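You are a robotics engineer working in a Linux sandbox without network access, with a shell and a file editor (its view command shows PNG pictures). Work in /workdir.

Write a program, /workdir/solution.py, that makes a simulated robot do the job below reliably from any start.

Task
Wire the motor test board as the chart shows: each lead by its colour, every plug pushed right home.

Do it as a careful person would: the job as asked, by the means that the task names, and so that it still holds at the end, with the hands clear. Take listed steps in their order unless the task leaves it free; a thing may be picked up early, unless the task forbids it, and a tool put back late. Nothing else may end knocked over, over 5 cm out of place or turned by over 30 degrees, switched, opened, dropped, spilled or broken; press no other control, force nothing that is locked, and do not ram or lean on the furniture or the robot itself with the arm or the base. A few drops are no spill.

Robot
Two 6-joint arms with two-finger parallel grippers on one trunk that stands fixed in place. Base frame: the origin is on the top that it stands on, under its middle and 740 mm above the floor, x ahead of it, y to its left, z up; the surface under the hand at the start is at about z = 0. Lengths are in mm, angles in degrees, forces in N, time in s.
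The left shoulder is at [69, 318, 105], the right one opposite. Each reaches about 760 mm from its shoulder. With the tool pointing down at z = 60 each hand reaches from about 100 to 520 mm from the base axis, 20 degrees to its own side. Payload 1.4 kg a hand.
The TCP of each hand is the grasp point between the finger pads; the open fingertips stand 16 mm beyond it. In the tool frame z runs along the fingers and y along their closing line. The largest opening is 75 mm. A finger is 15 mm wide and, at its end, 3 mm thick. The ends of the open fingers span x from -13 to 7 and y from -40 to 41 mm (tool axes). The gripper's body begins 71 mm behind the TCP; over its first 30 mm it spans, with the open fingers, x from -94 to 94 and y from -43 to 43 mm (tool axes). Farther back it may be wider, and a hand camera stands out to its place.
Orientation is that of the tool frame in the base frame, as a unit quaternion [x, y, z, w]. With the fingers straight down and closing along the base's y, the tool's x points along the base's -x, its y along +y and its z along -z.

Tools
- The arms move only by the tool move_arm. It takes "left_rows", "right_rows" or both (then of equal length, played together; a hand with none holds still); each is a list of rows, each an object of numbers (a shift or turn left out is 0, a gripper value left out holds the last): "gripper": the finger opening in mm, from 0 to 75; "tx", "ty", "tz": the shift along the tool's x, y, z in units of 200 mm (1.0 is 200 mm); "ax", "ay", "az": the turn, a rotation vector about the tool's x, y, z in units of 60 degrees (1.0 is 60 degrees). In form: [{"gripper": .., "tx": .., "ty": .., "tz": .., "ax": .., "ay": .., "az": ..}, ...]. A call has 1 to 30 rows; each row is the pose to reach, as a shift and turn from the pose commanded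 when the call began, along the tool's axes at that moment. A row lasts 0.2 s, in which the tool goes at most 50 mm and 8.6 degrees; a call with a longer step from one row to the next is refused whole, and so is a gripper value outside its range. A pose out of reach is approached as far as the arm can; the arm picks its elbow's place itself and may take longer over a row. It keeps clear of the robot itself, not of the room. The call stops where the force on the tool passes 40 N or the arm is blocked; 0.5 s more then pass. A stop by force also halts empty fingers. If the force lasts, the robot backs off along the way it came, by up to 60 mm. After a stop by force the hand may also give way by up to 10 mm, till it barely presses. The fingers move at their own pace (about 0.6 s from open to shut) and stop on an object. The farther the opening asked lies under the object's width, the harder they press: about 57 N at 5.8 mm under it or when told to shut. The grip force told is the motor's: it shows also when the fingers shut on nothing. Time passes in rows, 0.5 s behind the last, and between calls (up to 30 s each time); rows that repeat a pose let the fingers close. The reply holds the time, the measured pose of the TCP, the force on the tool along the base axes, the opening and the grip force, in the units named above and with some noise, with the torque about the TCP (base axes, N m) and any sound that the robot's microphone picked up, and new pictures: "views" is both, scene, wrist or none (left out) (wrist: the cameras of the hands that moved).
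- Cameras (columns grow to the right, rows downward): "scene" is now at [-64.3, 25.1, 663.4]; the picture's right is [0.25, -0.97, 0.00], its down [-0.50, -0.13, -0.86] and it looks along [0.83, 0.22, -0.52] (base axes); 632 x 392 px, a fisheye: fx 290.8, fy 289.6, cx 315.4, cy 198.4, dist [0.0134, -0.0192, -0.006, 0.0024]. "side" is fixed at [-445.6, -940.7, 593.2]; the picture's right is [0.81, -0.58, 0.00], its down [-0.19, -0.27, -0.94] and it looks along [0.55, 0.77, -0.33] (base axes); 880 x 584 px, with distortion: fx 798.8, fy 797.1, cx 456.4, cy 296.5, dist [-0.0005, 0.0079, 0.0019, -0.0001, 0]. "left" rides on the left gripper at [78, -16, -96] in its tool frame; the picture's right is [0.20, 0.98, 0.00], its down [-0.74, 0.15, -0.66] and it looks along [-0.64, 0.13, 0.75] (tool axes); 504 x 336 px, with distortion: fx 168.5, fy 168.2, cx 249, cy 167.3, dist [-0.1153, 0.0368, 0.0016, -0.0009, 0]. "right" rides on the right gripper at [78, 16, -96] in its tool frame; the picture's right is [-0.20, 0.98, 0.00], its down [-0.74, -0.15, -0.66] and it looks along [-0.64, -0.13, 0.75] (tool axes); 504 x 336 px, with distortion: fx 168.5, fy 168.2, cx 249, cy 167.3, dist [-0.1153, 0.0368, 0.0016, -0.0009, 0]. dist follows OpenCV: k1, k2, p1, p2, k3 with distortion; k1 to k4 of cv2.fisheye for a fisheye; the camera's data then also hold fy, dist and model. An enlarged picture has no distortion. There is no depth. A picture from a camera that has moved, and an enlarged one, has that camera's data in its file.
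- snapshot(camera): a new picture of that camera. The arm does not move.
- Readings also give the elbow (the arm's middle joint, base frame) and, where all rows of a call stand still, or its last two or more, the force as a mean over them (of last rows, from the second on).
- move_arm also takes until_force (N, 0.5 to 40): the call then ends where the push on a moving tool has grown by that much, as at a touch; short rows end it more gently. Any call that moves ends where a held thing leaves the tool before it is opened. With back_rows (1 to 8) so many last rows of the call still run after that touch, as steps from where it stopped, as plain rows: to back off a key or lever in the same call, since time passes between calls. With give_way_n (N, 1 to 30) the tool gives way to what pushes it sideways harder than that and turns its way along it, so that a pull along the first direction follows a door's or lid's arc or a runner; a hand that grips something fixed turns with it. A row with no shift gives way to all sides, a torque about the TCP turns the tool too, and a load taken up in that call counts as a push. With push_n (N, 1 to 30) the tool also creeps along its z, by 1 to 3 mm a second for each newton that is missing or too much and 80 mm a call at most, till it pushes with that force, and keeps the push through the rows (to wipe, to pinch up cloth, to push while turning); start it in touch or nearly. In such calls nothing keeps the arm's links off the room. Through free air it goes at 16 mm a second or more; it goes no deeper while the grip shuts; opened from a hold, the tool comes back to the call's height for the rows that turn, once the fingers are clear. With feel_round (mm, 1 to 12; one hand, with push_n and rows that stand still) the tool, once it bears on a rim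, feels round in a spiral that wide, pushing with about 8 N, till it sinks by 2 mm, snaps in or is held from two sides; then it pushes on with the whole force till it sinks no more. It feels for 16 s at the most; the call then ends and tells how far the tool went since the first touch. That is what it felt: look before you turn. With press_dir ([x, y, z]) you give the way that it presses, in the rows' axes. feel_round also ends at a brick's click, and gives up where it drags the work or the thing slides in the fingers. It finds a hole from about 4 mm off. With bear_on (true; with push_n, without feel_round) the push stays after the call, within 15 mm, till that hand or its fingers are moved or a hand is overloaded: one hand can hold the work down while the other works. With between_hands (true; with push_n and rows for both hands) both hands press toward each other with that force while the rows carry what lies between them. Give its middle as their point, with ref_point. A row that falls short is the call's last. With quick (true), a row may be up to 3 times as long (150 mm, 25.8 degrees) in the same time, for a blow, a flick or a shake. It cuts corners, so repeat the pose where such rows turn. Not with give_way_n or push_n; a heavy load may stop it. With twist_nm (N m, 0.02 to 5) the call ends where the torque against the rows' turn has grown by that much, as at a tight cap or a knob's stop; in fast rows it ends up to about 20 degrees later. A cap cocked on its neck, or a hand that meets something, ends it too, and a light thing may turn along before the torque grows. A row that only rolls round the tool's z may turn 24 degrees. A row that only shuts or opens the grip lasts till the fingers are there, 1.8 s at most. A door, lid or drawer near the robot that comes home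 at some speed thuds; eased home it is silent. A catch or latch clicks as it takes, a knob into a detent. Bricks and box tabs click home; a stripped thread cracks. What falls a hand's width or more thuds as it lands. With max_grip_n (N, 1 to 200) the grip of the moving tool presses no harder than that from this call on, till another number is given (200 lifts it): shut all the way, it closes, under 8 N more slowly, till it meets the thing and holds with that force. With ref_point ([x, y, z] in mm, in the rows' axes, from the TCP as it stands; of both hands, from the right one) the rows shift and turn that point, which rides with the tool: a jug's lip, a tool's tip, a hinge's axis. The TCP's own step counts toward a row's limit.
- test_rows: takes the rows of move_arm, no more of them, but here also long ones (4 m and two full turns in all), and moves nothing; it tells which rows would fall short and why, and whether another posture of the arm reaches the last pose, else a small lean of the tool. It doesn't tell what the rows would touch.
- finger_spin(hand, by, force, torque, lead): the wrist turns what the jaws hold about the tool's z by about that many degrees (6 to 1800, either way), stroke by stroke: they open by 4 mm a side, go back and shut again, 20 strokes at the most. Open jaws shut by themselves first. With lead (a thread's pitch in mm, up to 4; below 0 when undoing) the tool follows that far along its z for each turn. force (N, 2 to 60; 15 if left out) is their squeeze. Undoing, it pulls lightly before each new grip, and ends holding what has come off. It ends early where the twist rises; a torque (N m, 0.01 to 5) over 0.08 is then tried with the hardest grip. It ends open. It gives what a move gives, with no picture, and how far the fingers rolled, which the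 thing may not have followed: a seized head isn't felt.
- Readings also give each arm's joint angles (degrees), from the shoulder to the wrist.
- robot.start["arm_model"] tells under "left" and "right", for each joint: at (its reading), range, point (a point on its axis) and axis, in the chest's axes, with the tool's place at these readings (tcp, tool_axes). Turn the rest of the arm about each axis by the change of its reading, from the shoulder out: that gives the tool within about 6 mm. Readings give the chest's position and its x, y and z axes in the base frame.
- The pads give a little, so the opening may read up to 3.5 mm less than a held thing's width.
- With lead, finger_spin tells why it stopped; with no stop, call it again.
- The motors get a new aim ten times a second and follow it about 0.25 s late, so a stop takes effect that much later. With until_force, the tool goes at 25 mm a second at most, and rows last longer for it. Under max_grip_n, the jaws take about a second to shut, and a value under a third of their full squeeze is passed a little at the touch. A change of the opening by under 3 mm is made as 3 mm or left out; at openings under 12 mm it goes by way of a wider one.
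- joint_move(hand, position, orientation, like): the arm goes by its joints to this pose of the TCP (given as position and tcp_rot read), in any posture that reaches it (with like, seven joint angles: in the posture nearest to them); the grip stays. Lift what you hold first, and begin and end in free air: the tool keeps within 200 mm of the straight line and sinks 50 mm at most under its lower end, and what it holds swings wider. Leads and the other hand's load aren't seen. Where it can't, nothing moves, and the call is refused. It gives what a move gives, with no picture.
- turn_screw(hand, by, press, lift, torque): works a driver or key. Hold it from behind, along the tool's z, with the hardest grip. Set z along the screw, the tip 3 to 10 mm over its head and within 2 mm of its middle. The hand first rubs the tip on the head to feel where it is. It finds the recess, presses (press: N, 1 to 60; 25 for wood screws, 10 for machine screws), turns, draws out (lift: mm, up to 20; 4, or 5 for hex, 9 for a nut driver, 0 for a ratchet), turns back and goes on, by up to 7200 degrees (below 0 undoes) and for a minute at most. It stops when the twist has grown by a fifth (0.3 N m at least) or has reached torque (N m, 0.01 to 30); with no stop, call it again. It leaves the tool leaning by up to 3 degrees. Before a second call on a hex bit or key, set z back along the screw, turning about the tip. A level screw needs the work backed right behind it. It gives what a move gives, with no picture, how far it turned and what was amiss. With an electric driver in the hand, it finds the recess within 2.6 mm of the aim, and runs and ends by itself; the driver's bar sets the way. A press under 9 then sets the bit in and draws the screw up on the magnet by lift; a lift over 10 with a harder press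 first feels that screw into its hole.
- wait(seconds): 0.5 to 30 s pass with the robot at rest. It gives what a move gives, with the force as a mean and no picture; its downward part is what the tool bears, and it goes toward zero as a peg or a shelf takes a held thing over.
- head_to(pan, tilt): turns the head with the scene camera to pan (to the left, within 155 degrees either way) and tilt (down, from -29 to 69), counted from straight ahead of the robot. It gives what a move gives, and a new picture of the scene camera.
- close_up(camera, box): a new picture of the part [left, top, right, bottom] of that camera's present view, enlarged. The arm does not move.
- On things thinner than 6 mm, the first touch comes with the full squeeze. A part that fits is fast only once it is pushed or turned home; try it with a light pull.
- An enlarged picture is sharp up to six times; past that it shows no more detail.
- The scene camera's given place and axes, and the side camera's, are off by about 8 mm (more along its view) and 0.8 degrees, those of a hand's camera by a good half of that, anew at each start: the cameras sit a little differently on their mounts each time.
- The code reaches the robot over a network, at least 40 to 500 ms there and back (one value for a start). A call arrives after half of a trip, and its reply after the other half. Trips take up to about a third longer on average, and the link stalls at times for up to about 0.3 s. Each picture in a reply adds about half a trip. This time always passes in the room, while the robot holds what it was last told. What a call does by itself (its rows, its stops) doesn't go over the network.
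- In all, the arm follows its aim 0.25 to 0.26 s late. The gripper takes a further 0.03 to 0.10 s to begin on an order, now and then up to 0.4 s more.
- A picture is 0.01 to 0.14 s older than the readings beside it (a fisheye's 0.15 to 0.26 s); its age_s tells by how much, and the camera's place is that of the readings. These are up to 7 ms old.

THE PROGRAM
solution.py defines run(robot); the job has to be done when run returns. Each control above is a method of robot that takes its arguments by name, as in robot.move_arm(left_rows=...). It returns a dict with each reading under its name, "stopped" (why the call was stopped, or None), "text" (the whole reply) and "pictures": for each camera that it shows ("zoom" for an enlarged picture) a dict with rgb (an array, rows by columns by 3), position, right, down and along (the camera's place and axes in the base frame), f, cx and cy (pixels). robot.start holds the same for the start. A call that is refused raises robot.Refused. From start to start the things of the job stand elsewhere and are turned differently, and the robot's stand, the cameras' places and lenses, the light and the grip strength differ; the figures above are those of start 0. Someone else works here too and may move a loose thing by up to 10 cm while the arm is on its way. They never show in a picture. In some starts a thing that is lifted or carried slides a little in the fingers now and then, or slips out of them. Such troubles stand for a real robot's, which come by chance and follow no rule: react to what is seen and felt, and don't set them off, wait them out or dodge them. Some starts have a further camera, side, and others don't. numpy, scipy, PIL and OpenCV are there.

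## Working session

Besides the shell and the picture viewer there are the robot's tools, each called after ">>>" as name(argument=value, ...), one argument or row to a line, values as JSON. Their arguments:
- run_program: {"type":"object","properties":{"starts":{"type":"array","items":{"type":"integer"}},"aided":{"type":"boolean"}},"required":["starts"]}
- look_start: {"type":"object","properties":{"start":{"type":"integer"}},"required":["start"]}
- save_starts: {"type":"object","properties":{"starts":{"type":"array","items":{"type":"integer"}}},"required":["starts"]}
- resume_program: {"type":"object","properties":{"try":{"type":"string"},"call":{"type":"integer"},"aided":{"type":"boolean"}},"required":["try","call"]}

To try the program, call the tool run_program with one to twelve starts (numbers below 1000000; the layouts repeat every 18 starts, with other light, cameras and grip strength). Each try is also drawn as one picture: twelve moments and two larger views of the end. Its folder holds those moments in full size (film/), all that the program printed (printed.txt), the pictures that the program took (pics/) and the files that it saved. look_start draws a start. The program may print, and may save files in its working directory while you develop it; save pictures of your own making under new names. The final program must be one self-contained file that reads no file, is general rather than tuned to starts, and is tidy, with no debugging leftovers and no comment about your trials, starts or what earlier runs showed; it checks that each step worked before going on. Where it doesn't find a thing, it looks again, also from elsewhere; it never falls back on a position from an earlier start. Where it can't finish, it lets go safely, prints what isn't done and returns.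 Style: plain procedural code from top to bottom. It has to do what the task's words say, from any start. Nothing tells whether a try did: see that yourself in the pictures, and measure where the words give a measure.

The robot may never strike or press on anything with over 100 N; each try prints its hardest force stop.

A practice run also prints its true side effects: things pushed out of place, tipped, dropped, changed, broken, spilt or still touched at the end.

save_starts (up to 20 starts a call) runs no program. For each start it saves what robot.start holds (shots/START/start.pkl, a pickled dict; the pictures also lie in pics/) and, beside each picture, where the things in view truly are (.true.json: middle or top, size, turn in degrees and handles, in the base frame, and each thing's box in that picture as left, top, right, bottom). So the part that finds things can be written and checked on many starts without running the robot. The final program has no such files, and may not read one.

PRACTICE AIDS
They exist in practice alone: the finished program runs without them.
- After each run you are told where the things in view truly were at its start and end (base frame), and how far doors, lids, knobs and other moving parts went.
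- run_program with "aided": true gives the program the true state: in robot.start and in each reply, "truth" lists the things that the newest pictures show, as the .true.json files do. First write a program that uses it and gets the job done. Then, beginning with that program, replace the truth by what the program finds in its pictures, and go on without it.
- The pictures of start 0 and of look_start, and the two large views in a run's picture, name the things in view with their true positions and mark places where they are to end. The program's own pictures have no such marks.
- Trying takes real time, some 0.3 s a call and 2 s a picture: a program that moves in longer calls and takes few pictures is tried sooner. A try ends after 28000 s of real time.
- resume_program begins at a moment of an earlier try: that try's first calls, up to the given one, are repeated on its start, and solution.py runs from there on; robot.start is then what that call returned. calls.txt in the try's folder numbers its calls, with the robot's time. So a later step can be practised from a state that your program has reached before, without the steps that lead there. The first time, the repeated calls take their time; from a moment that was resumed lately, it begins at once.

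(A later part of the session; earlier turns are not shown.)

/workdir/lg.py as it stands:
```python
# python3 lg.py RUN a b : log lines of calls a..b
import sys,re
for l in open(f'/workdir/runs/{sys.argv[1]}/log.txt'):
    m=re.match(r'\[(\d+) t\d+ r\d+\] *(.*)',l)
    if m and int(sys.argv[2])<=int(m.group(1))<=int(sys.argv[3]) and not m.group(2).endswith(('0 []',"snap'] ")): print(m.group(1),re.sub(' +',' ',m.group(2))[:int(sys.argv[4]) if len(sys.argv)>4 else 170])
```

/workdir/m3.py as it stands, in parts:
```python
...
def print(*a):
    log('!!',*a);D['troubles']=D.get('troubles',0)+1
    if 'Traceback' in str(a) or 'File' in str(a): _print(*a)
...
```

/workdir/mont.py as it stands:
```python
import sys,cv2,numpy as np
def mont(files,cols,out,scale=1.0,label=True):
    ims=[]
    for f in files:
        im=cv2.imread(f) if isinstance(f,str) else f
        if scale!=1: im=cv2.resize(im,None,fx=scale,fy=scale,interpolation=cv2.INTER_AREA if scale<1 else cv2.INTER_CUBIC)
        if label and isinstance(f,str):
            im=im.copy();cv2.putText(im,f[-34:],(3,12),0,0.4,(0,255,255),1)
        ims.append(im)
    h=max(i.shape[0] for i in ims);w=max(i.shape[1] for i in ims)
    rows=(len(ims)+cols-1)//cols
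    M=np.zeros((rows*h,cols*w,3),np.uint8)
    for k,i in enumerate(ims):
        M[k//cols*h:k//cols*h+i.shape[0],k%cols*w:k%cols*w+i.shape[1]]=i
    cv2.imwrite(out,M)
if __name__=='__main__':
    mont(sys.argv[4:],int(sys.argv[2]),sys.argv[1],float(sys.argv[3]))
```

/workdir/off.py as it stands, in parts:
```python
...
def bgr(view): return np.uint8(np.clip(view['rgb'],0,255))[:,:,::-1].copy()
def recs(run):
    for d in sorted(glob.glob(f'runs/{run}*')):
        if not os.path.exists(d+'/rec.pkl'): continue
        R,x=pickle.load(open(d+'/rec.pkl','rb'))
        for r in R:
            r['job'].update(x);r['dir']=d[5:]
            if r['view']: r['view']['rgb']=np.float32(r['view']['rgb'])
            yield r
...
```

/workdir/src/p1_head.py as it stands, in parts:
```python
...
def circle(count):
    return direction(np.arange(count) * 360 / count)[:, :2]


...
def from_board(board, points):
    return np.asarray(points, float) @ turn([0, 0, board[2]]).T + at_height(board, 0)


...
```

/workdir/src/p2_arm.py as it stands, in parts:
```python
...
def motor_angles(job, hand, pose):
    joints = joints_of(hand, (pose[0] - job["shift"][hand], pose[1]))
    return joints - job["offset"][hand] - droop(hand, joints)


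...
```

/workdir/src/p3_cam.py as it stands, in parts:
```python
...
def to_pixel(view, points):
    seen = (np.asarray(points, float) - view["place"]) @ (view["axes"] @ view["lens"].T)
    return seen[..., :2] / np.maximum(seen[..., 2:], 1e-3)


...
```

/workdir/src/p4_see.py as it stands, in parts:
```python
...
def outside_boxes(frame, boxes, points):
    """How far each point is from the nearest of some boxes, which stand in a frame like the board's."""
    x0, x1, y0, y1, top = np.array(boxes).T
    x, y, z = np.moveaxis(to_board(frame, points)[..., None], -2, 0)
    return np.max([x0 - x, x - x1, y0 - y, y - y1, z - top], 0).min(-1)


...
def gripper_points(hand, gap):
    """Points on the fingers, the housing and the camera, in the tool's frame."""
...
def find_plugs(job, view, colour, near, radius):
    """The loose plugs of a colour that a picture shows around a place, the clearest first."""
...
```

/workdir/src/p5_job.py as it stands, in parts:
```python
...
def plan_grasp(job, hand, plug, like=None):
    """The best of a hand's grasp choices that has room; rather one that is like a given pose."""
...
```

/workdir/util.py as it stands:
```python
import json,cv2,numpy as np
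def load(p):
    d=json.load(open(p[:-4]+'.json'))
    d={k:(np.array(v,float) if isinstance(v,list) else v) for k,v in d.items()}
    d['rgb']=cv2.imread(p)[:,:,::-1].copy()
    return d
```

```bash
cd /workdir && python3 lg.py 034_start8 440 900 140 | grep -v -E "down \[-?[0-9]+\.|touch|free|shut|see 360|plan|anchor|>>" | head -70; python3 lg.py 034_start6 490 720 140 | grep -v -E "down \[-?[0-9]+\.|touch|free|see 360|plan|anchor|>>" | head -60
```

```text
446 see 180 [([157, -332, 6], 90, 0.91), ([115, -336, 6], 88, 0.89)]
450 see 55 [([156, -333, 6], 90, 0.83), ([113, -337, 6], 89, 0.82)]
456 picked right [-6. 0. 8.] 65 10.5
458 laid [ 41 -244 30]
462 held [-5.5 0.4 8.2] 65.3 exp 64.6 0.59 10.5 []
476 swung at [ 59 -90 21] -6 28,25,0.0,11.5 26,25,2.2,11.5 25,24,3.6,11.5 23,24,4.4,11.5 20,24,4.8,11.5 14,26,5.0,11.5 7,27,5.1,11.5 -11,26,3.1,
477 held [-7. 2. 7.2] 64.1 exp 24.0 0.31 9.6 []
488 swung at [ 59 -90 21] -6 29,26,0.4,10.8 24,25,1.7,10.8 17,22,1.5,10.8 13,26,1.6,10.8 8,29,1.9,10.8 -0,29,1.9,10.8
489 held [-7.2 4.2 7.9] -6.5 exp 24.0 0.37 9.6 []
489 !! white lead: the plug has slipped in the fingers
494 put down [ 50 -250 6]
498 == white ['D', '4'] 
500 see 180 [([22, -224, 6], 131, 0.88)]
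503 see 55 [([26, -229, 6], 131, 0.54)]
509 picked right [-8.9 0. 8.2] 62 9.9
511 laid [ 85 -261 30]
515 held [-3.7 0.1 11.2] 59.6 exp 62.2 0.53 9.9 []
527 !! white lead: stopped in row 1 (right hand): the held thing left the tool; the commanded pose is now the measured one
534 == white ['D', '4'] 
538 see 180 [([53, -243, 6], -154, 0.77)]
541 see 55 [([50, -246, 6], -152, 1.07)]
547 picked right [-3.9 0. 9.7] 70 9.9
549 laid [ 132 -263 30]
553 held [-4.1 0.3 9.2] 68.5 exp 70.3 0.75 9.9 []
567 swung at [ 59 -90 21] -6 28,25,0.4,10.8 27,24,1.6,10.8 25,25,2.7,10.8 24,23,3.8,10.8 24,24,5.0,10.8 23,23,6.2,10.8 8,17,5.4,10.8 2,24,5.5,11
568 held [-11.4 0.6 -1.4] 34.1 exp 24.0 0.42 9.9 []
568 !! white lead: the plug has slipped in the fingers
573 put down [ 50 -250 6]
577 == white ['D', '4'] 
579 see 180 [([62, -257, 6], 124, 0.92), ([86, -267, 6], 116, 0.66)]
582 see 55 [([85, -266, 6], 120, 0.8), ([61, -259, 6], 124, 0.67)]
586 !! white lead: the fingers did not close on the plug alone
593 == white ['D', '4'] stuck
595 see 180 [([60, -261, 6], 122, 0.76), ([81, -268, 6], -53, 0.61)]
599 see 55 [([60, -260, 16], 119, 0.94), ([81, -267, 7], -52, 0.63)]
603 !! white lead: the fingers did not close on the plug alone
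611 == white ['D', '4'] 
613 see 180 [([54, -255, 6], 120, 0.93), ([82, -267, 6], 112, 0.85)]
616 see 55 [([81, -267, 12], 114, 0.99), ([52, -256, 6], -58, 0.68)]
621 picked right [-2.5 0. 2.3] 41 10.2
623 laid [ 177 -251 30]
627 held [-3.5 1.1 2.1] 59.9 exp 40.6 0.62 10.2 []
638 swung at [ 59 -90 21] -6 18,27,-1.7,10.8 15,28,-0.8,10.8 13,28,1.5,10.8 10,29,2.5,10.8 1,29,2.7,10.8
639 held [-5.3 1.3 0.5] 38.6 exp 24.0 0.56 9.9 []
650 swung at [ 59 -90 21] -6 12,32,0.2,10.8 6,30,1.3,10.8 4,32,2.0,10.8 3,31,2.7,10.8 2,31,3.2,10.8
651 held [-5.6 1.4 0.3] 38.6 exp 24.0 0.56 9.9 []
661 swung at [ 59 -90 21] -6 13,32,0.5,10.8 5,30,0.5,10.8 4,32,0.5,10.8 2,32,2.0,10.8
662 held [-5.8 1.3 0.3] 39.2 exp 24.0 0.57 9.9 []
662 !! white lead: the plug cannot be stood up
667 put down [ 50 -250 6]
671 == white ['D', '4'] 
673 see 180 [([96, -246, 9], -14, 0.99), ([49, -261, 6], 100, 0.66)]
676 see 55 [([98, -247, 7], -13, 1.08), ([49, -262, 6], 102, 0.76)]
682 picked right [-6.6 -0. 9.1] 71 10.5
685 laid [ -27 -160 30]
689 held [-4.8 0.5 8.9] 78.9 exp 71.1 0.58 10.5 []
702 !! white lead: stopped in row 1 (right hand): the held thing left the tool; the commanded pose is now the measured one
709 == white ['D', '4'] 
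711 see 180 [([4, -191, 8], 154, 0.93)]
714 see 55 [([-1, -189, 7], -28, 0.68)]
718 see 55 [([0, -186, 6], -18, 0.79)]
724 picked right [-13.6 0. 13.6] 64 9.9
727 laid [ 41 -244 30]
731 held [-11.3 0.5 13.5] 93.0 exp 63.6 0.48 9.9 []
748 !! white lead: stopped in row 1 (right hand): the held thing left the tool; the commanded pose is now the measured one
755 == white ['D', '4'] 
757 see 180 [([16, -213, 9], -18, 0.94)]
761 see 55 [([14, -212, 7], -14, 0.71)]
766 picked right [-4.7 0. 7.9] 66 9.9
769 laid [ 85 -261 30]
490 picked left [-6.5 -0. 16. ] 78 9.7
494 put down [ 82 260 6]
498 == blue ['1'] 
500 see 180 [([106, 228, 8], 139, 1.01)]
503 see 55 [([104, 231, 6], 135, 0.93)]
507 shut 10.5 [ 0.3 -0.1 -2.1]
508 picked left [-5. 0. 7.7] 84 10.5
512 held [-16.2 -1.7 9.8] 99.8 exp 84.4 0.35 10.5 [([78, 35, 55], 56), ([115, 118, 44], 1)]
512 !! blue lead: the plug has slipped in the fingers
517 put down [ 43 245 6]
521 == blue ['1'] 
523 see 180 [([75, 216, 6], 171, 1.06)]
526 see 55 [([70, 217, 6], 171, 1.05)]
530 shut 10.1 [-0.9 -0.4 -1.4]
531 picked left [-5.9 0. 7.8] 77 10.1
535 held [-6.1 -1.6 7.8] 54.6 exp 77.2 0.41 10.1 [([71, 33, 59], 66), ([115, 118, 44], 1)]
546 swung at [59 90 21] 1 20,25,1.4,10.9 18,26,2.9,10.9 8,25,2.9,10.9 -1,29,2.6,10.9
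547 held [-2.8 0. 8.2] 89.8 exp 24.0 0.55 10.1 [([52, 90, 68], 73), ([115, 118, 44], 1)]
561 swung at [59 90 21] 1 24,16,-0.3,10.7 22,18,2.3,10.9 18,26,2.4,10.9 14,29,2.7,10.9 11,30,2.8,10.9 6,31,3.2,10.9 3,31,3.7,10.9 1,32,4.1,10.9
562 held [-3.6 -0.6 7.6] 34.2 exp 24.0 0.73 10.1 [([68, 91, 66], 13), ([115, 118, 44], 1)]
570 swung at [59 90 21] 1 5,25,-0.3,10.9 -1,29,1.2,10.9
571 held [-4.5 -0.8 6.9] 28.6 exp 24.0 0.64 9.9 [([69, 93, 62], 10), ([115, 118, 44], 1)]
575 held [-4.7 -0.8 7. ] 29.5 exp 28.6 0.68 9.9 [([42, 67, 53], 3), ([115, 118, 44], 1)]
578 down [ 0.1 -0.6 -0.1]
580 down [ 1.7 0.4 -0.4]
588 down [ 0.6 -0.7 -0.9]
593 push True [ 0.9 0.8 -8.2] ['snap'] 0.9/2 5.7/8 12.1/16 15.3/20
600 == white ['D', '4'] 
608 see 180 [([233, -403, 6], 102, 0.91), ([274, -394, 6], 102, 0.9)]
611 see 55 [([233, -402, 6], 102, 1.1), ([274, -393, 6], 102, 1.1)]
615 shut 0.0 [ 6.3 -0.6 7.9]
615 !! white lead: the fingers did not close on the plug alone
622 == white ['D', '4'] 
624 see 180 [([274, -394, 6], 103, 0.89), ([241, -401, 6], 92, 0.85)]
628 see 55 [([274, -393, 6], 103, 1.1)]
632 see 55 [([238, -398, 6], 92, 0.93), ([270, -392, 6], 104, 0.86)]
635 see 55 [([239, -401, 6], 91, 0.98), ([271, -394, 6], 102, 0.89)]
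640 shut 0.0 [ 6. -1.2 6. ]
640 !! white lead: the fingers did not close on the plug alone
647 == white ['D', '4'] 
649 see 180 [([279, -393, 6], 100, 0.89), ([241, -401, 6], 93, 0.88)]
653 see 55 [([240, -400, 6], 92, 1.0), ([277, -391, 6], 100, 0.99)]
657 shut 9.9 [ 2.5 -1.2 -0. ]
658 picked right [-3.7 0. 11. ] 90 9.9
660 laid [ 39 -243 30]
664 held [2.5 0.8 9.9] 98.3 exp 89.9 0.44 9.9 []
664 !! white lead: the plug has slipped in the fingers
670 put down [ 50 -250 6]
674 == white ['D', '4'] 
676 see 180 [([63, -210, 6], 65, 0.71), ([53, -248, 6], 42, 0.53)]
679 see 55 [([65, -210, 6], 66, 1.1), ([54, -245, 6], 39, 0.6)]
683 shut 9.9 [1.5 4.4 3.6]
684 picked right [-10.9 0. 9.5] 64 9.9
686 laid [ 83 -260 30]
690 held [-12.6 0.6 8.9] 70.2 exp 63.6 0.64 9.9 []
701 !! white lead: stopped in row 1 (right hand): the held thing left the tool; the commanded pose is now the measured one
708 == white ['D', '4'] stuck
```

```bash
cd /workdir && sed -n 1,130p src/p3_cam.py; cat off.py
```

```text
# ---------------------------------------------------------------- cameras

def as_view(picture):
    """A picture with its pinhole model: place, axes (as columns) and lens matrix."""
    return {"rgb": picture["rgb"], "place": np.array(picture["position"], float),
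            "axes": np.array([picture["right"], picture["down"], picture["along"]], float).T,
            "lens": np.array([[picture["f"], 0, picture["cx"]],
                              [0, picture.get("fy", picture["f"]), picture["cy"]], [0, 0, 1.0]])}


def to_pixel(view, points):
    seen = (np.asarray(points, float) - view["place"]) @ (view["axes"] @ view["lens"].T)
    return seen[..., :2] / np.maximum(seen[..., 2:], 1e-3)


def sight(view, pixels):
    return unit(at_height(pixels, 1) @ np.linalg.inv(view["axes"] @ view["lens"].T))


def on_level(view, pixels, z):
    rays = sight(view, pixels)
    return view["place"] + rays * (z - view["place"][2]) / np.minimum(rays[..., 2:], -1e-3)


def in_picture(view, points, border=0):
    pixels = to_pixel(view, points)
    return ((pixels >= border) & (pixels < np.array(view["rgb"].shape[1::-1]) - border)).all(-1)


def sample(image, pixels):
    """Interpolated image values at any array of pixels."""
    count = pixels.size // 2
    grid = np.zeros((count // 1024 + 1, 1024, 2), np.float32)
    grid.reshape(-1, 2)[:count] = np.clip(pixels.reshape(-1, 2), -9, 9999)
    values = cv2.remap(image, grid, None, cv2.INTER_LINEAR, borderMode=cv2.BORDER_REPLICATE)
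    return values.reshape(grid.size // 2, -1)[:count].reshape(pixels.shape[:-1] + image.shape[2:])


def level_grid(low, high, step, z):
    xs, ys = np.arange(low[0], high[0], step), np.arange(low[1], high[1], step)
    return at_height(np.stack(np.meshgrid(xs, ys, indexing="ij"), -1), z)


def remounted(view, error):
    """The view of a camera that sits off its given place by a shift and a turn in its own axes."""
    return dict(view, place=view["place"] + view["axes"] @ error[:3], axes=view["axes"] @ turn(error[3:]))


def in_frame(view, pose):
    return dict(view, place=(view["place"] - pose[0]) @ pose[1], axes=pose[1].T @ view["axes"])


def out_of_frame(view, pose):
    return dict(view, place=pose[0] + pose[1] @ view["place"], axes=pose[1] @ view["axes"])


def close_up(job, camera, rays):
    """An enlarged picture that takes in the rays (in the camera's axes)."""
    whole = job["whole"][camera]
    size = np.array(whole["rgb"].shape[1::-1], float)
    rays = unit(rays)
    rays[:, 2] = np.maximum(rays[:, 2], 0.4)
    lens = (np.zeros(3), np.zeros(3), as_view(whole)["lens"], np.array(whole["dist"], float))
    project = cv2.fisheye.projectPoints if whole.get("model") == "fisheye" else cv2.projectPoints
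    pixels = project(rays[None], *lens)[0].reshape(-1, 2)
    shape = np.ones(2) if camera == "scene" else size / size[0]
    half = shape * np.clip((np.ptp(pixels, axis=0) / shape).max(), size[0] / 6, (size / shape).min()) / 2
    middle = np.clip((pixels.min(0) + pixels.max(0)) / 2, half, size - half)
    box = np.round(np.r_[middle - half, middle + half]).astype(int).tolist()
    view = as_view(call(job, "close_up", camera=camera, box=box)["pictures"]["zoom"])
    view["rgb"] = (view["rgb"] * job["balance"][camera]).astype(np.float32)
    return remounted(view, job["mount"][camera])


def ball(middle, radius):
    return middle + radius * np.vstack([np.eye(3), -np.eye(3)])


def look_from_head(job, target, radius):
    """Turn the head to a place and take an enlarged picture of its surroundings."""
    way = target - job["eye"]
    tilt = np.degrees(np.arctan2(-way[2], length(way[:2])))
    reply = call(job, "head_to", pan=float(heading(way)), tilt=float(min(tilt, 68)))
    whole = remounted(as_view(reply["pictures"]["scene"]), job["mount"]["scene"])
    middle = (target - whole["place"]) @ whole["axes"]
    return close_up(job, "scene", ball(middle, radius))


def hand_camera(job, hand, pose):
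    """The hand's camera, without a new picture, if the tool stood at a pose."""
    return out_of_frame(remounted(job["camera"][hand], job["mount"][hand]), pose)


def look_from_hand(job, hand, points):
    """An enlarged picture from a hand's camera that takes in the points."""
    pose = true_pose(job, hand)
    camera = hand_camera(job, hand, pose)
    view = close_up(job, hand, (points - camera["place"]) @ camera["axes"])
    return dict(view, place=camera["place"], axes=camera["axes"])


# ---------------------------------------------------------------- sockets

def find_discs(view, low, high):
    """Places at the sockets' height that look like a small disc on a plain ground."""
    step = 0.8
    grid = level_grid(low, high, step, TOP)
    image = cv2.GaussianBlur(sample(np.log(view["rgb"] + 12), to_pixel(view, grid)), (0, 0), 0.5)

    def shifted(way):
        return cv2.warpAffine(image, np.c_[np.eye(2), -way / step], image.shape[1::-1])

    def gap(first, second):
        return cv2.transform(cv2.absdiff(first, second), np.ones((1, 3)) / 3)

    contrast, uneven, last = np.inf, 0, shifted(5 * circle(12)[-1])
    for way in circle(12):
        outside = shifted(5 * way)
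        contrast = np.minimum(contrast, np.maximum(gap(outside, shifted(1.8 * way)), gap(outside, shifted(2.9 * way))))
        uneven, last = uneven + gap(outside, last) / 12, outside
    score = (contrast - uneven) * in_picture(view, grid, 4)
    peaks = (score == ndimage.maximum_filter(score, 11)) & (score > 0.04)
    return grid[peaks][np.argsort(-score[peaks])[:40]]


def disc_middle(view, guess):
    """The middle of a socket's rim near a guess, or None if no such rim shows."""
    image = cv2.GaussianBlur(view["rgb"], (0, 0), 0.6)
    ways, radii = at_height(circle(32), 0), np.arange(1.5, 5.6, 0.1)
    middle = guess
import glob,pickle,time,os,sys
exec(''.join(open(f).read() for f in sorted(glob.glob('src/p*.py'))))
from util import load
from mont import mont
np.set_printoptions(precision=1,suppress=True,linewidth=200)
def draw_plug(im,view,plug,col=(255,0,255)):
    m,w=plug;side=unit(np.cross(w,m-view['place']))
    P=np.vstack([m+PLUG_ALONG[:,None]*w+PLUG_RADIUS[:,None]*side,(m+PLUG_ALONG[:,None]*w-PLUG_RADIUS[:,None]*side)[::-1]])
    cv2.polylines(im,[np.int32(np.clip(to_pixel(view,P),-9999,9999)*16)],True,col,1,16,4)
def bgr(view): return np.uint8(np.clip(view['rgb'],0,255))[:,:,::-1].copy()
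def recs(run):
    for d in sorted(glob.glob(f'runs/{run}*')):
        if not os.path.exists(d+'/rec.pkl'): continue
        R,x=pickle.load(open(d+'/rec.pkl','rb'))
        for r in R:
            r['job'].update(x);r['dir']=d[5:]
            if r['view']: r['view']['rgb']=np.float32(r['view']['rgb'])
            yield r
def tplugs(r,c): return [np.array(t['centre']) for t in r['truth'] if t['name']==c+' plug']

def draw_board(im,view,board):
    for x0,x1,y0,y1,z in [PLATE,*BLOCKS,*MOTORS]:
        P=from_board(board,np.array([[x0,y0,z],[x1,y0,z],[x1,y1,z],[x0,y1,z],[x0,y0,z]]));P=np.vstack([np.linspace(a,b,40) for a,b in zip(P,P[1:])])
        for u in to_pixel(view,P)[in_picture(view,P)]: cv2.circle(im,tuple(np.int32(u)),1,(0,255,255),-1)
def crop(im,view,p,mm,size=336):
    u=to_pixel(view,p);k=size/2/(mm*view['lens'][0,0]/length(p-view['place']));return cv2.warpAffine(im,np.array([[k,0,size/2-k*u[0]],[0,k,size/2-k*u[1]]]),(size,size))
```

```bash
cd /workdir && OMP_NUM_THREADS=1 H=280 python3 show.py 034_start6:e608,h611,d512,d535,d547,d664 034_start8:d462,d477,d489,d568,d639,d731
```

```text
(no output)
```

View /workdir/v/a.png

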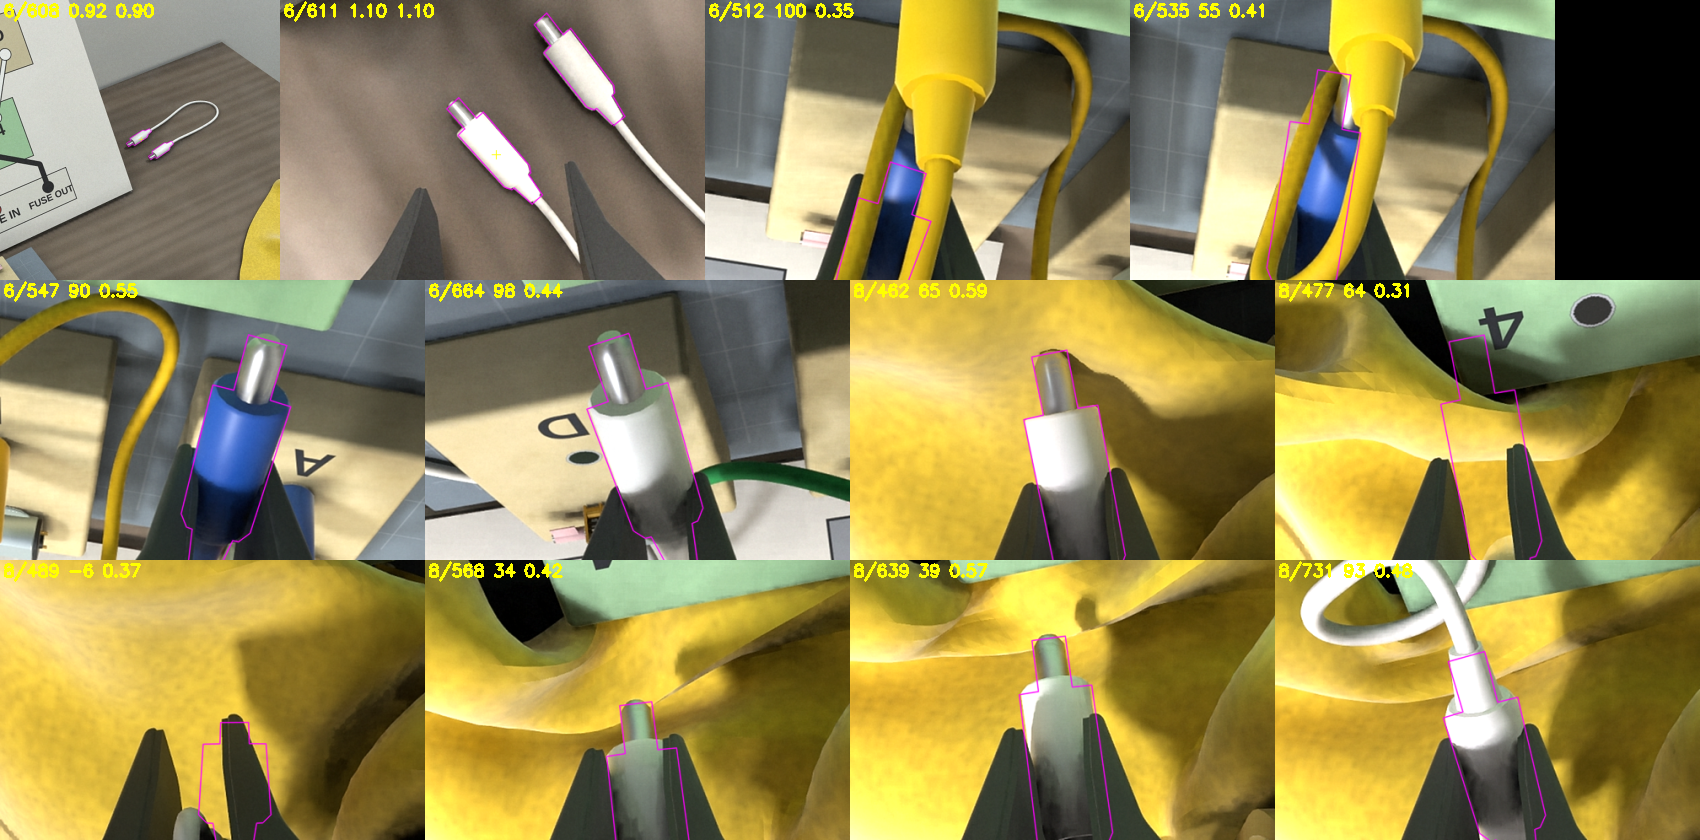

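```bash
cd /workdir && python3 lg.py 034_start6 606 660 140; cat > t.py <<'E'
from off import *
for r in recs('034_start6'):
    if r['kind']=='hand' and r['n'] in (611,635,653):
        job=r['job'];print(job['board'],job['chart'],job['walls'])
        p=find_plugs(job,r['view'],'white',r['near'],55)[0][0]
        c,pose,gap=plan_grasp(job,'right',p);print(c,pose[0],motor_angles(job,'right',pose),gap)
        P=pose[0]+gripper_points('right',gap)@pose[1].T;d=outside_boxes(job['chart'][0],job['chart'][1:],P);print(d.min(),P[d.argmin()])
E
OMP_NUM_THREADS=1 python3 t.py; grep -n -E "^ *(61[0-6]) " runs/034_start6/calls.txt | cut -c1-200; ls runs/034_start6 | head -30; cat shots/6/pics/*scene.true.json | python3 -c "
import json,sys
for t in json.load(sys.stdin): print({k:v for k,v in t.items() if k!='box'}) if 'chart' in t['name'] else 0"
```

```text
606 see 360 [([275, -398, 6], 103, 0.9), ([233, -404, 6], 103, 0.89)]
608 see 180 [([233, -403, 6], 102, 0.91), ([274, -394, 6], 102, 0.9)]
611 see 55 [([233, -402, 6], 102, 1.1), ([274, -393, 6], 102, 1.1)]
611 plan right 99 28 [-33. 53. 53. 64. 60. 76.]
615 shut 0.0 [ 6.3 -0.6 7.9]
615 !! white lead: the fingers did not close on the plug alone
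615 free 0.0 0.9/2 5.7/8 12.1/16 15.3/20
622 == white ['D', '4'] 
624 see 180 [([274, -394, 6], 103, 0.89), ([241, -401, 6], 92, 0.85)]
626 anchor right [-0.1 1.3 -2.6 1. 0.4 0.1]
628 see 55 [([274, -393, 6], 103, 1.1)]
628 plan right 325 28 [-32. 57. 43. 71. 63. 88.]
632 see 55 [([238, -398, 6], 92, 0.93), ([270, -392, 6], 104, 0.86)]
632 plan right 218 28 [-19. 43. 61. 41. 88. 18.]
635 see 55 [([239, -401, 6], 91, 0.98), ([271, -394, 6], 102, 0.89)]
635 plan right 225 28 [-25. 48. 55. 48. 71. 32.]
640 shut 0.0 [ 6. -1.2 6. ]
640 !! white lead: the fingers did not close on the plug alone
640 free 0.0 0.9/2 5.7/8 12.1/16 15.3/20
647 == white ['D', '4'] 
649 see 180 [([279, -393, 6], 100, 0.89), ([241, -401, 6], 93, 0.88)]
651 anchor right [ 0.2 1.1 -1.6 0.7 0.4 0.3]
653 see 55 [([240, -400, 6], 92, 1.0), ([277, -391, 6], 100, 0.99)]
653 plan right 214 28 [-25. 53. 43. 63. 80. 37.]
657 shut 9.9 [ 2.5 -1.2 -0. ]
658 picked right [-3.7 0. 11. ] 90 9.9
660 laid [ 39 -243 30]
[323.7 -68.5   0.7] (array([323.7, -68.5,   0.7]), (np.float64(205.16390828736849), np.float64(405.1639082873685), np.float64(-333.61669379625226), np.float64(92.06902423162792), 340)) [(array([0., 1., 0.]), np.float64(647.4810766179511)), (array([1., 0., 0.]), np.float64(759.7149478704825))]
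325.0 [ 599.6 -468.5   16.7] [-18.9  48.6  62.7  34.7  88.6  18.3] 28
12.067371170319262 [ 521.2 -410.8   67.5]
[323.7 -68.5   0.7] (array([323.7, -68.5,   0.7]), (np.float64(205.16390828736849), np.float64(405.1639082873685), np.float64(-333.61669379625226), np.float64(92.06902423162792), 340)) [(array([0., 1., 0.]), np.float64(647.4810766179511)), (array([1., 0., 0.]), np.float64(759.7149478704825))]
208.5 [ 565.1 -478.7   16.3] [-31.7  57.6  51.3  61.9  63.6  89.3] 28
24.458735130725586 [ 572.3 -423.5  144.8]
[323.7 -68.5   0.7] (array([323.7, -68.5,   0.7]), (np.float64(205.16390828736849), np.float64(405.1639082873685), np.float64(-333.61669379625226), np.float64(92.06902423162792), 340)) [(array([0., 1., 0.]), np.float64(647.4810766179511)), (array([1., 0., 0.]), np.float64(759.7149478704825))]
208.5 [ 566.3 -477.7   16.2] [-31.6  59.   48.7  63.7  63.5  88. ] 28
23.327357769541038 [ 572.2 -422.3  144.7]
610:610 912.0 s wait
611:611 912.2 s close_up
612:612 914.0 s move_arm
613:613 914.9 s move_arm
614:614 916.2 s move_arm
615:615 917.4 s move_arm
616:616 918.3 s move_arm
calls.txt
film
film.png
job1038.pkl
job148.pkl
job215.pkl
job276.pkl
job384.pkl
job424.pkl
job480.pkl
job498.pkl
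job521.pkl
job600.pkl
job622.pkl
job647.pkl
job674.pkl
job708.pkl
job74.pkl
job764.pkl
job818.pkl
job874.pkl
job930.pkl
job97.pkl
job984.pkl
log.pkl
log.txt
pics
printed.txt
rec.pkl
solution.pyTraceback (most recent call last):
  File "<string>", line 3, in <module>
    for t in json.load(sys.stdin): print({k:v for k,v in t.items() if k!='box'}) if 'chart' in t['name'] else 0
                                                                                               ~^^^^^^^^
TypeError: string indices must be integers, not 'str'
```

```bash
cd /workdir && python3 -c "
import json,glob
d=json.load(open(glob.glob('shots/6/pics/*scene.true.json')[0]))
for t in (d['things'] if 'things' in d else d): print(str(t)[:200]) if 'chart' in str(t) or 'white' in str(t) else 0"; ls shots/6/pics runs/034_start6/film; cat > t.py <<'E'
from off import *
import PIL.Image as I
ims=[]
for r in recs('034_start6'):
    if r['kind']=='head' and r['n']==606:
        job=r['job'];v=r['view'];im=bgr(v);fr,(x0,x1,y0,y1,z)=job['chart']
        for a,b in [((x0,y0,0),(x0,y0,z)),((x0,y0,0),(x1,y0,0)),((x0,y0,0),(x0,y1,0)),((x0,y0,0),(x0+66,y0,z))]:
            for u in to_pixel(v,from_board(fr,np.linspace(a,b,50))): cv2.circle(im,tuple(np.int32(u)),1,(255,0,255),-1)
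        ims.append(im)
im=cv2.imread(sorted(glob.glob('runs/034_start6/film/*'))[6]);ims.append(im)
cv2.imwrite('v/a.png',np.hstack([cv2.resize(i,None,fx=600/i.shape[0],fy=600/i.shape[0]) for i in ims]))
E
OMP_NUM_THREADS=1 python3 t.py
```

```text
{'name': 'white lead', 'centre': [602.0, -539.0, 3.0], 'corners': [[568.0, -485.0, 6.0], [594.0, -585.0, 2.0], [628.0, -576.0, 2.0], [609.0, -475.0, 6.0]], 'top_z': 6.0, 'box': [518, 271, 539, 289]}
runs/034_start6/film:
00_0s.png
01_1272s.png
02_1379s.png
03_1438s.png
04_1490s.png
05_1519s.png
06_1547s.png
07_1567s.png
08_1587s.png
09_1609s.png
10_1627s.png
11_1632s.png

shots/6/pics:
000_left.json
000_left.png
000_left.true.json
000_right.json
000_right.png
000_right.true.json
000_scene.json
000_scene.png
000_scene.true.json
000_side.json
000_side.png
000_side.true.json
```

View /workdir/v/a.png

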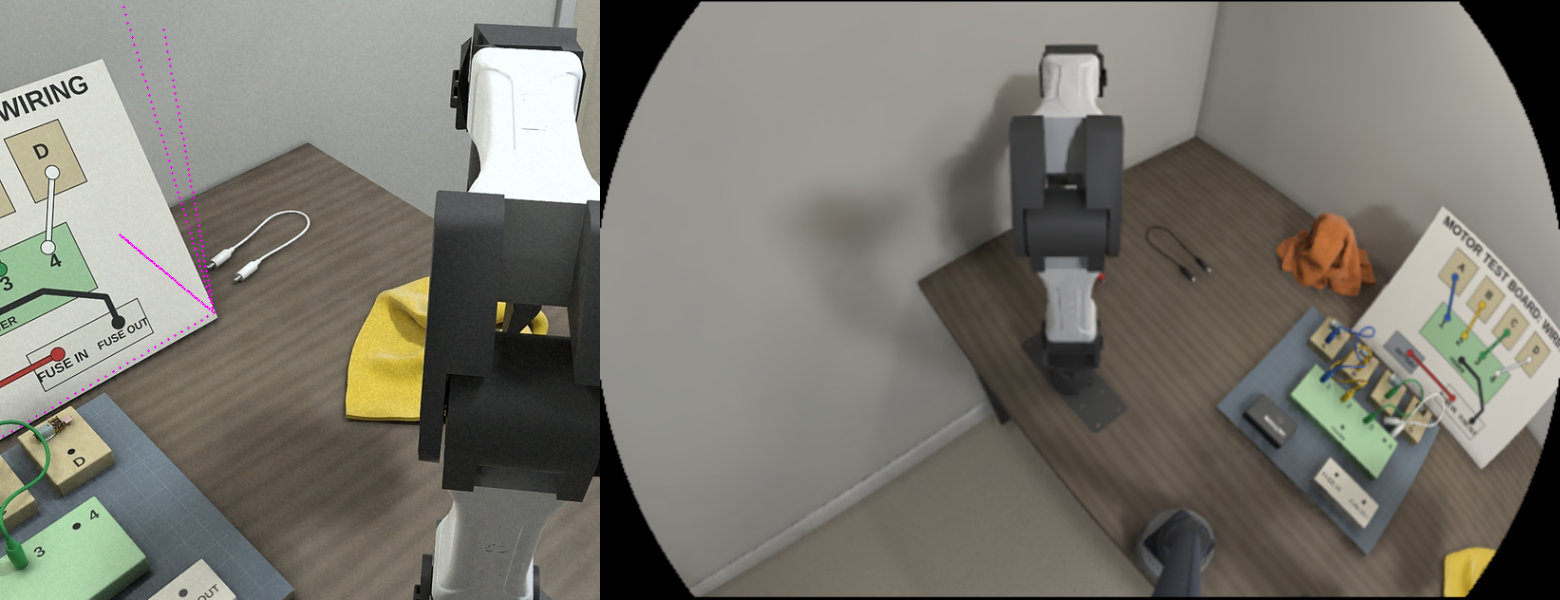

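```bash
cd /workdir && grep -E "^\[(7[0-6][0-9]) " runs/034_start6/log.txt | cut -c1-100 | head -24; OMP_NUM_THREADS=1 H=560 python3 show.py 034_start6:b708,e711,e714
```

```text
[700 t1072 r1605]    >> ['stopped in row 1 (right hand): the held thing left the tool; the commanded
[700 t1072 r1605]   anchor right [ 0.1 -0.5  0.1  0.6 -0.7  0.3]
[701 t1073 r1606] !! white lead: stopped in row 1 (right hand): the held thing left the tool; the co
[701 t1073 r1606]   free 0.0 22,17,-0.6,10.7 19,23,1.3,10.7 17,25,2.5,10.7 15,26,3.5,10.7
[708 t1084 r1614] == white ['D', '4'] stuck
[710 t1086 r1616]   see 180 []
[712 t1088 r1619]   see 180 []
[714 t1090 r1621]   see 360 []
[716 t1093 r1623]   see 360 []
[718 t1096 r1626]   see 360 [([90, -71, 23], -33, 0.73)]
[720 t1098 r1629]   see 180 []
[722 t1100 r1631]   see 360 []
[724 t1103 r1636]   see 360 []
[727 t1110 r1642]   see 360 []
[729 t1112 r1644]   see 360 []
[733 t1125 r1652]   see 360 [([93, -73, 22], 142, 0.82)]
[735 t1127 r1655]   see 180 []
[737 t1129 r1658]   see 360 []
[739 t1132 r1661]   see 360 []
[743 t1143 r1667]   see 360 []
[745 t1145 r1670]   see 360 []
[749 t1154 r1675]   see 360 [([91, -71, 23], -32, 0.7)]
[751 t1157 r1678]   see 180 []
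[753 t1159 r1681]   see 360 [([77, -89, 39], -1, 0.52)]
```

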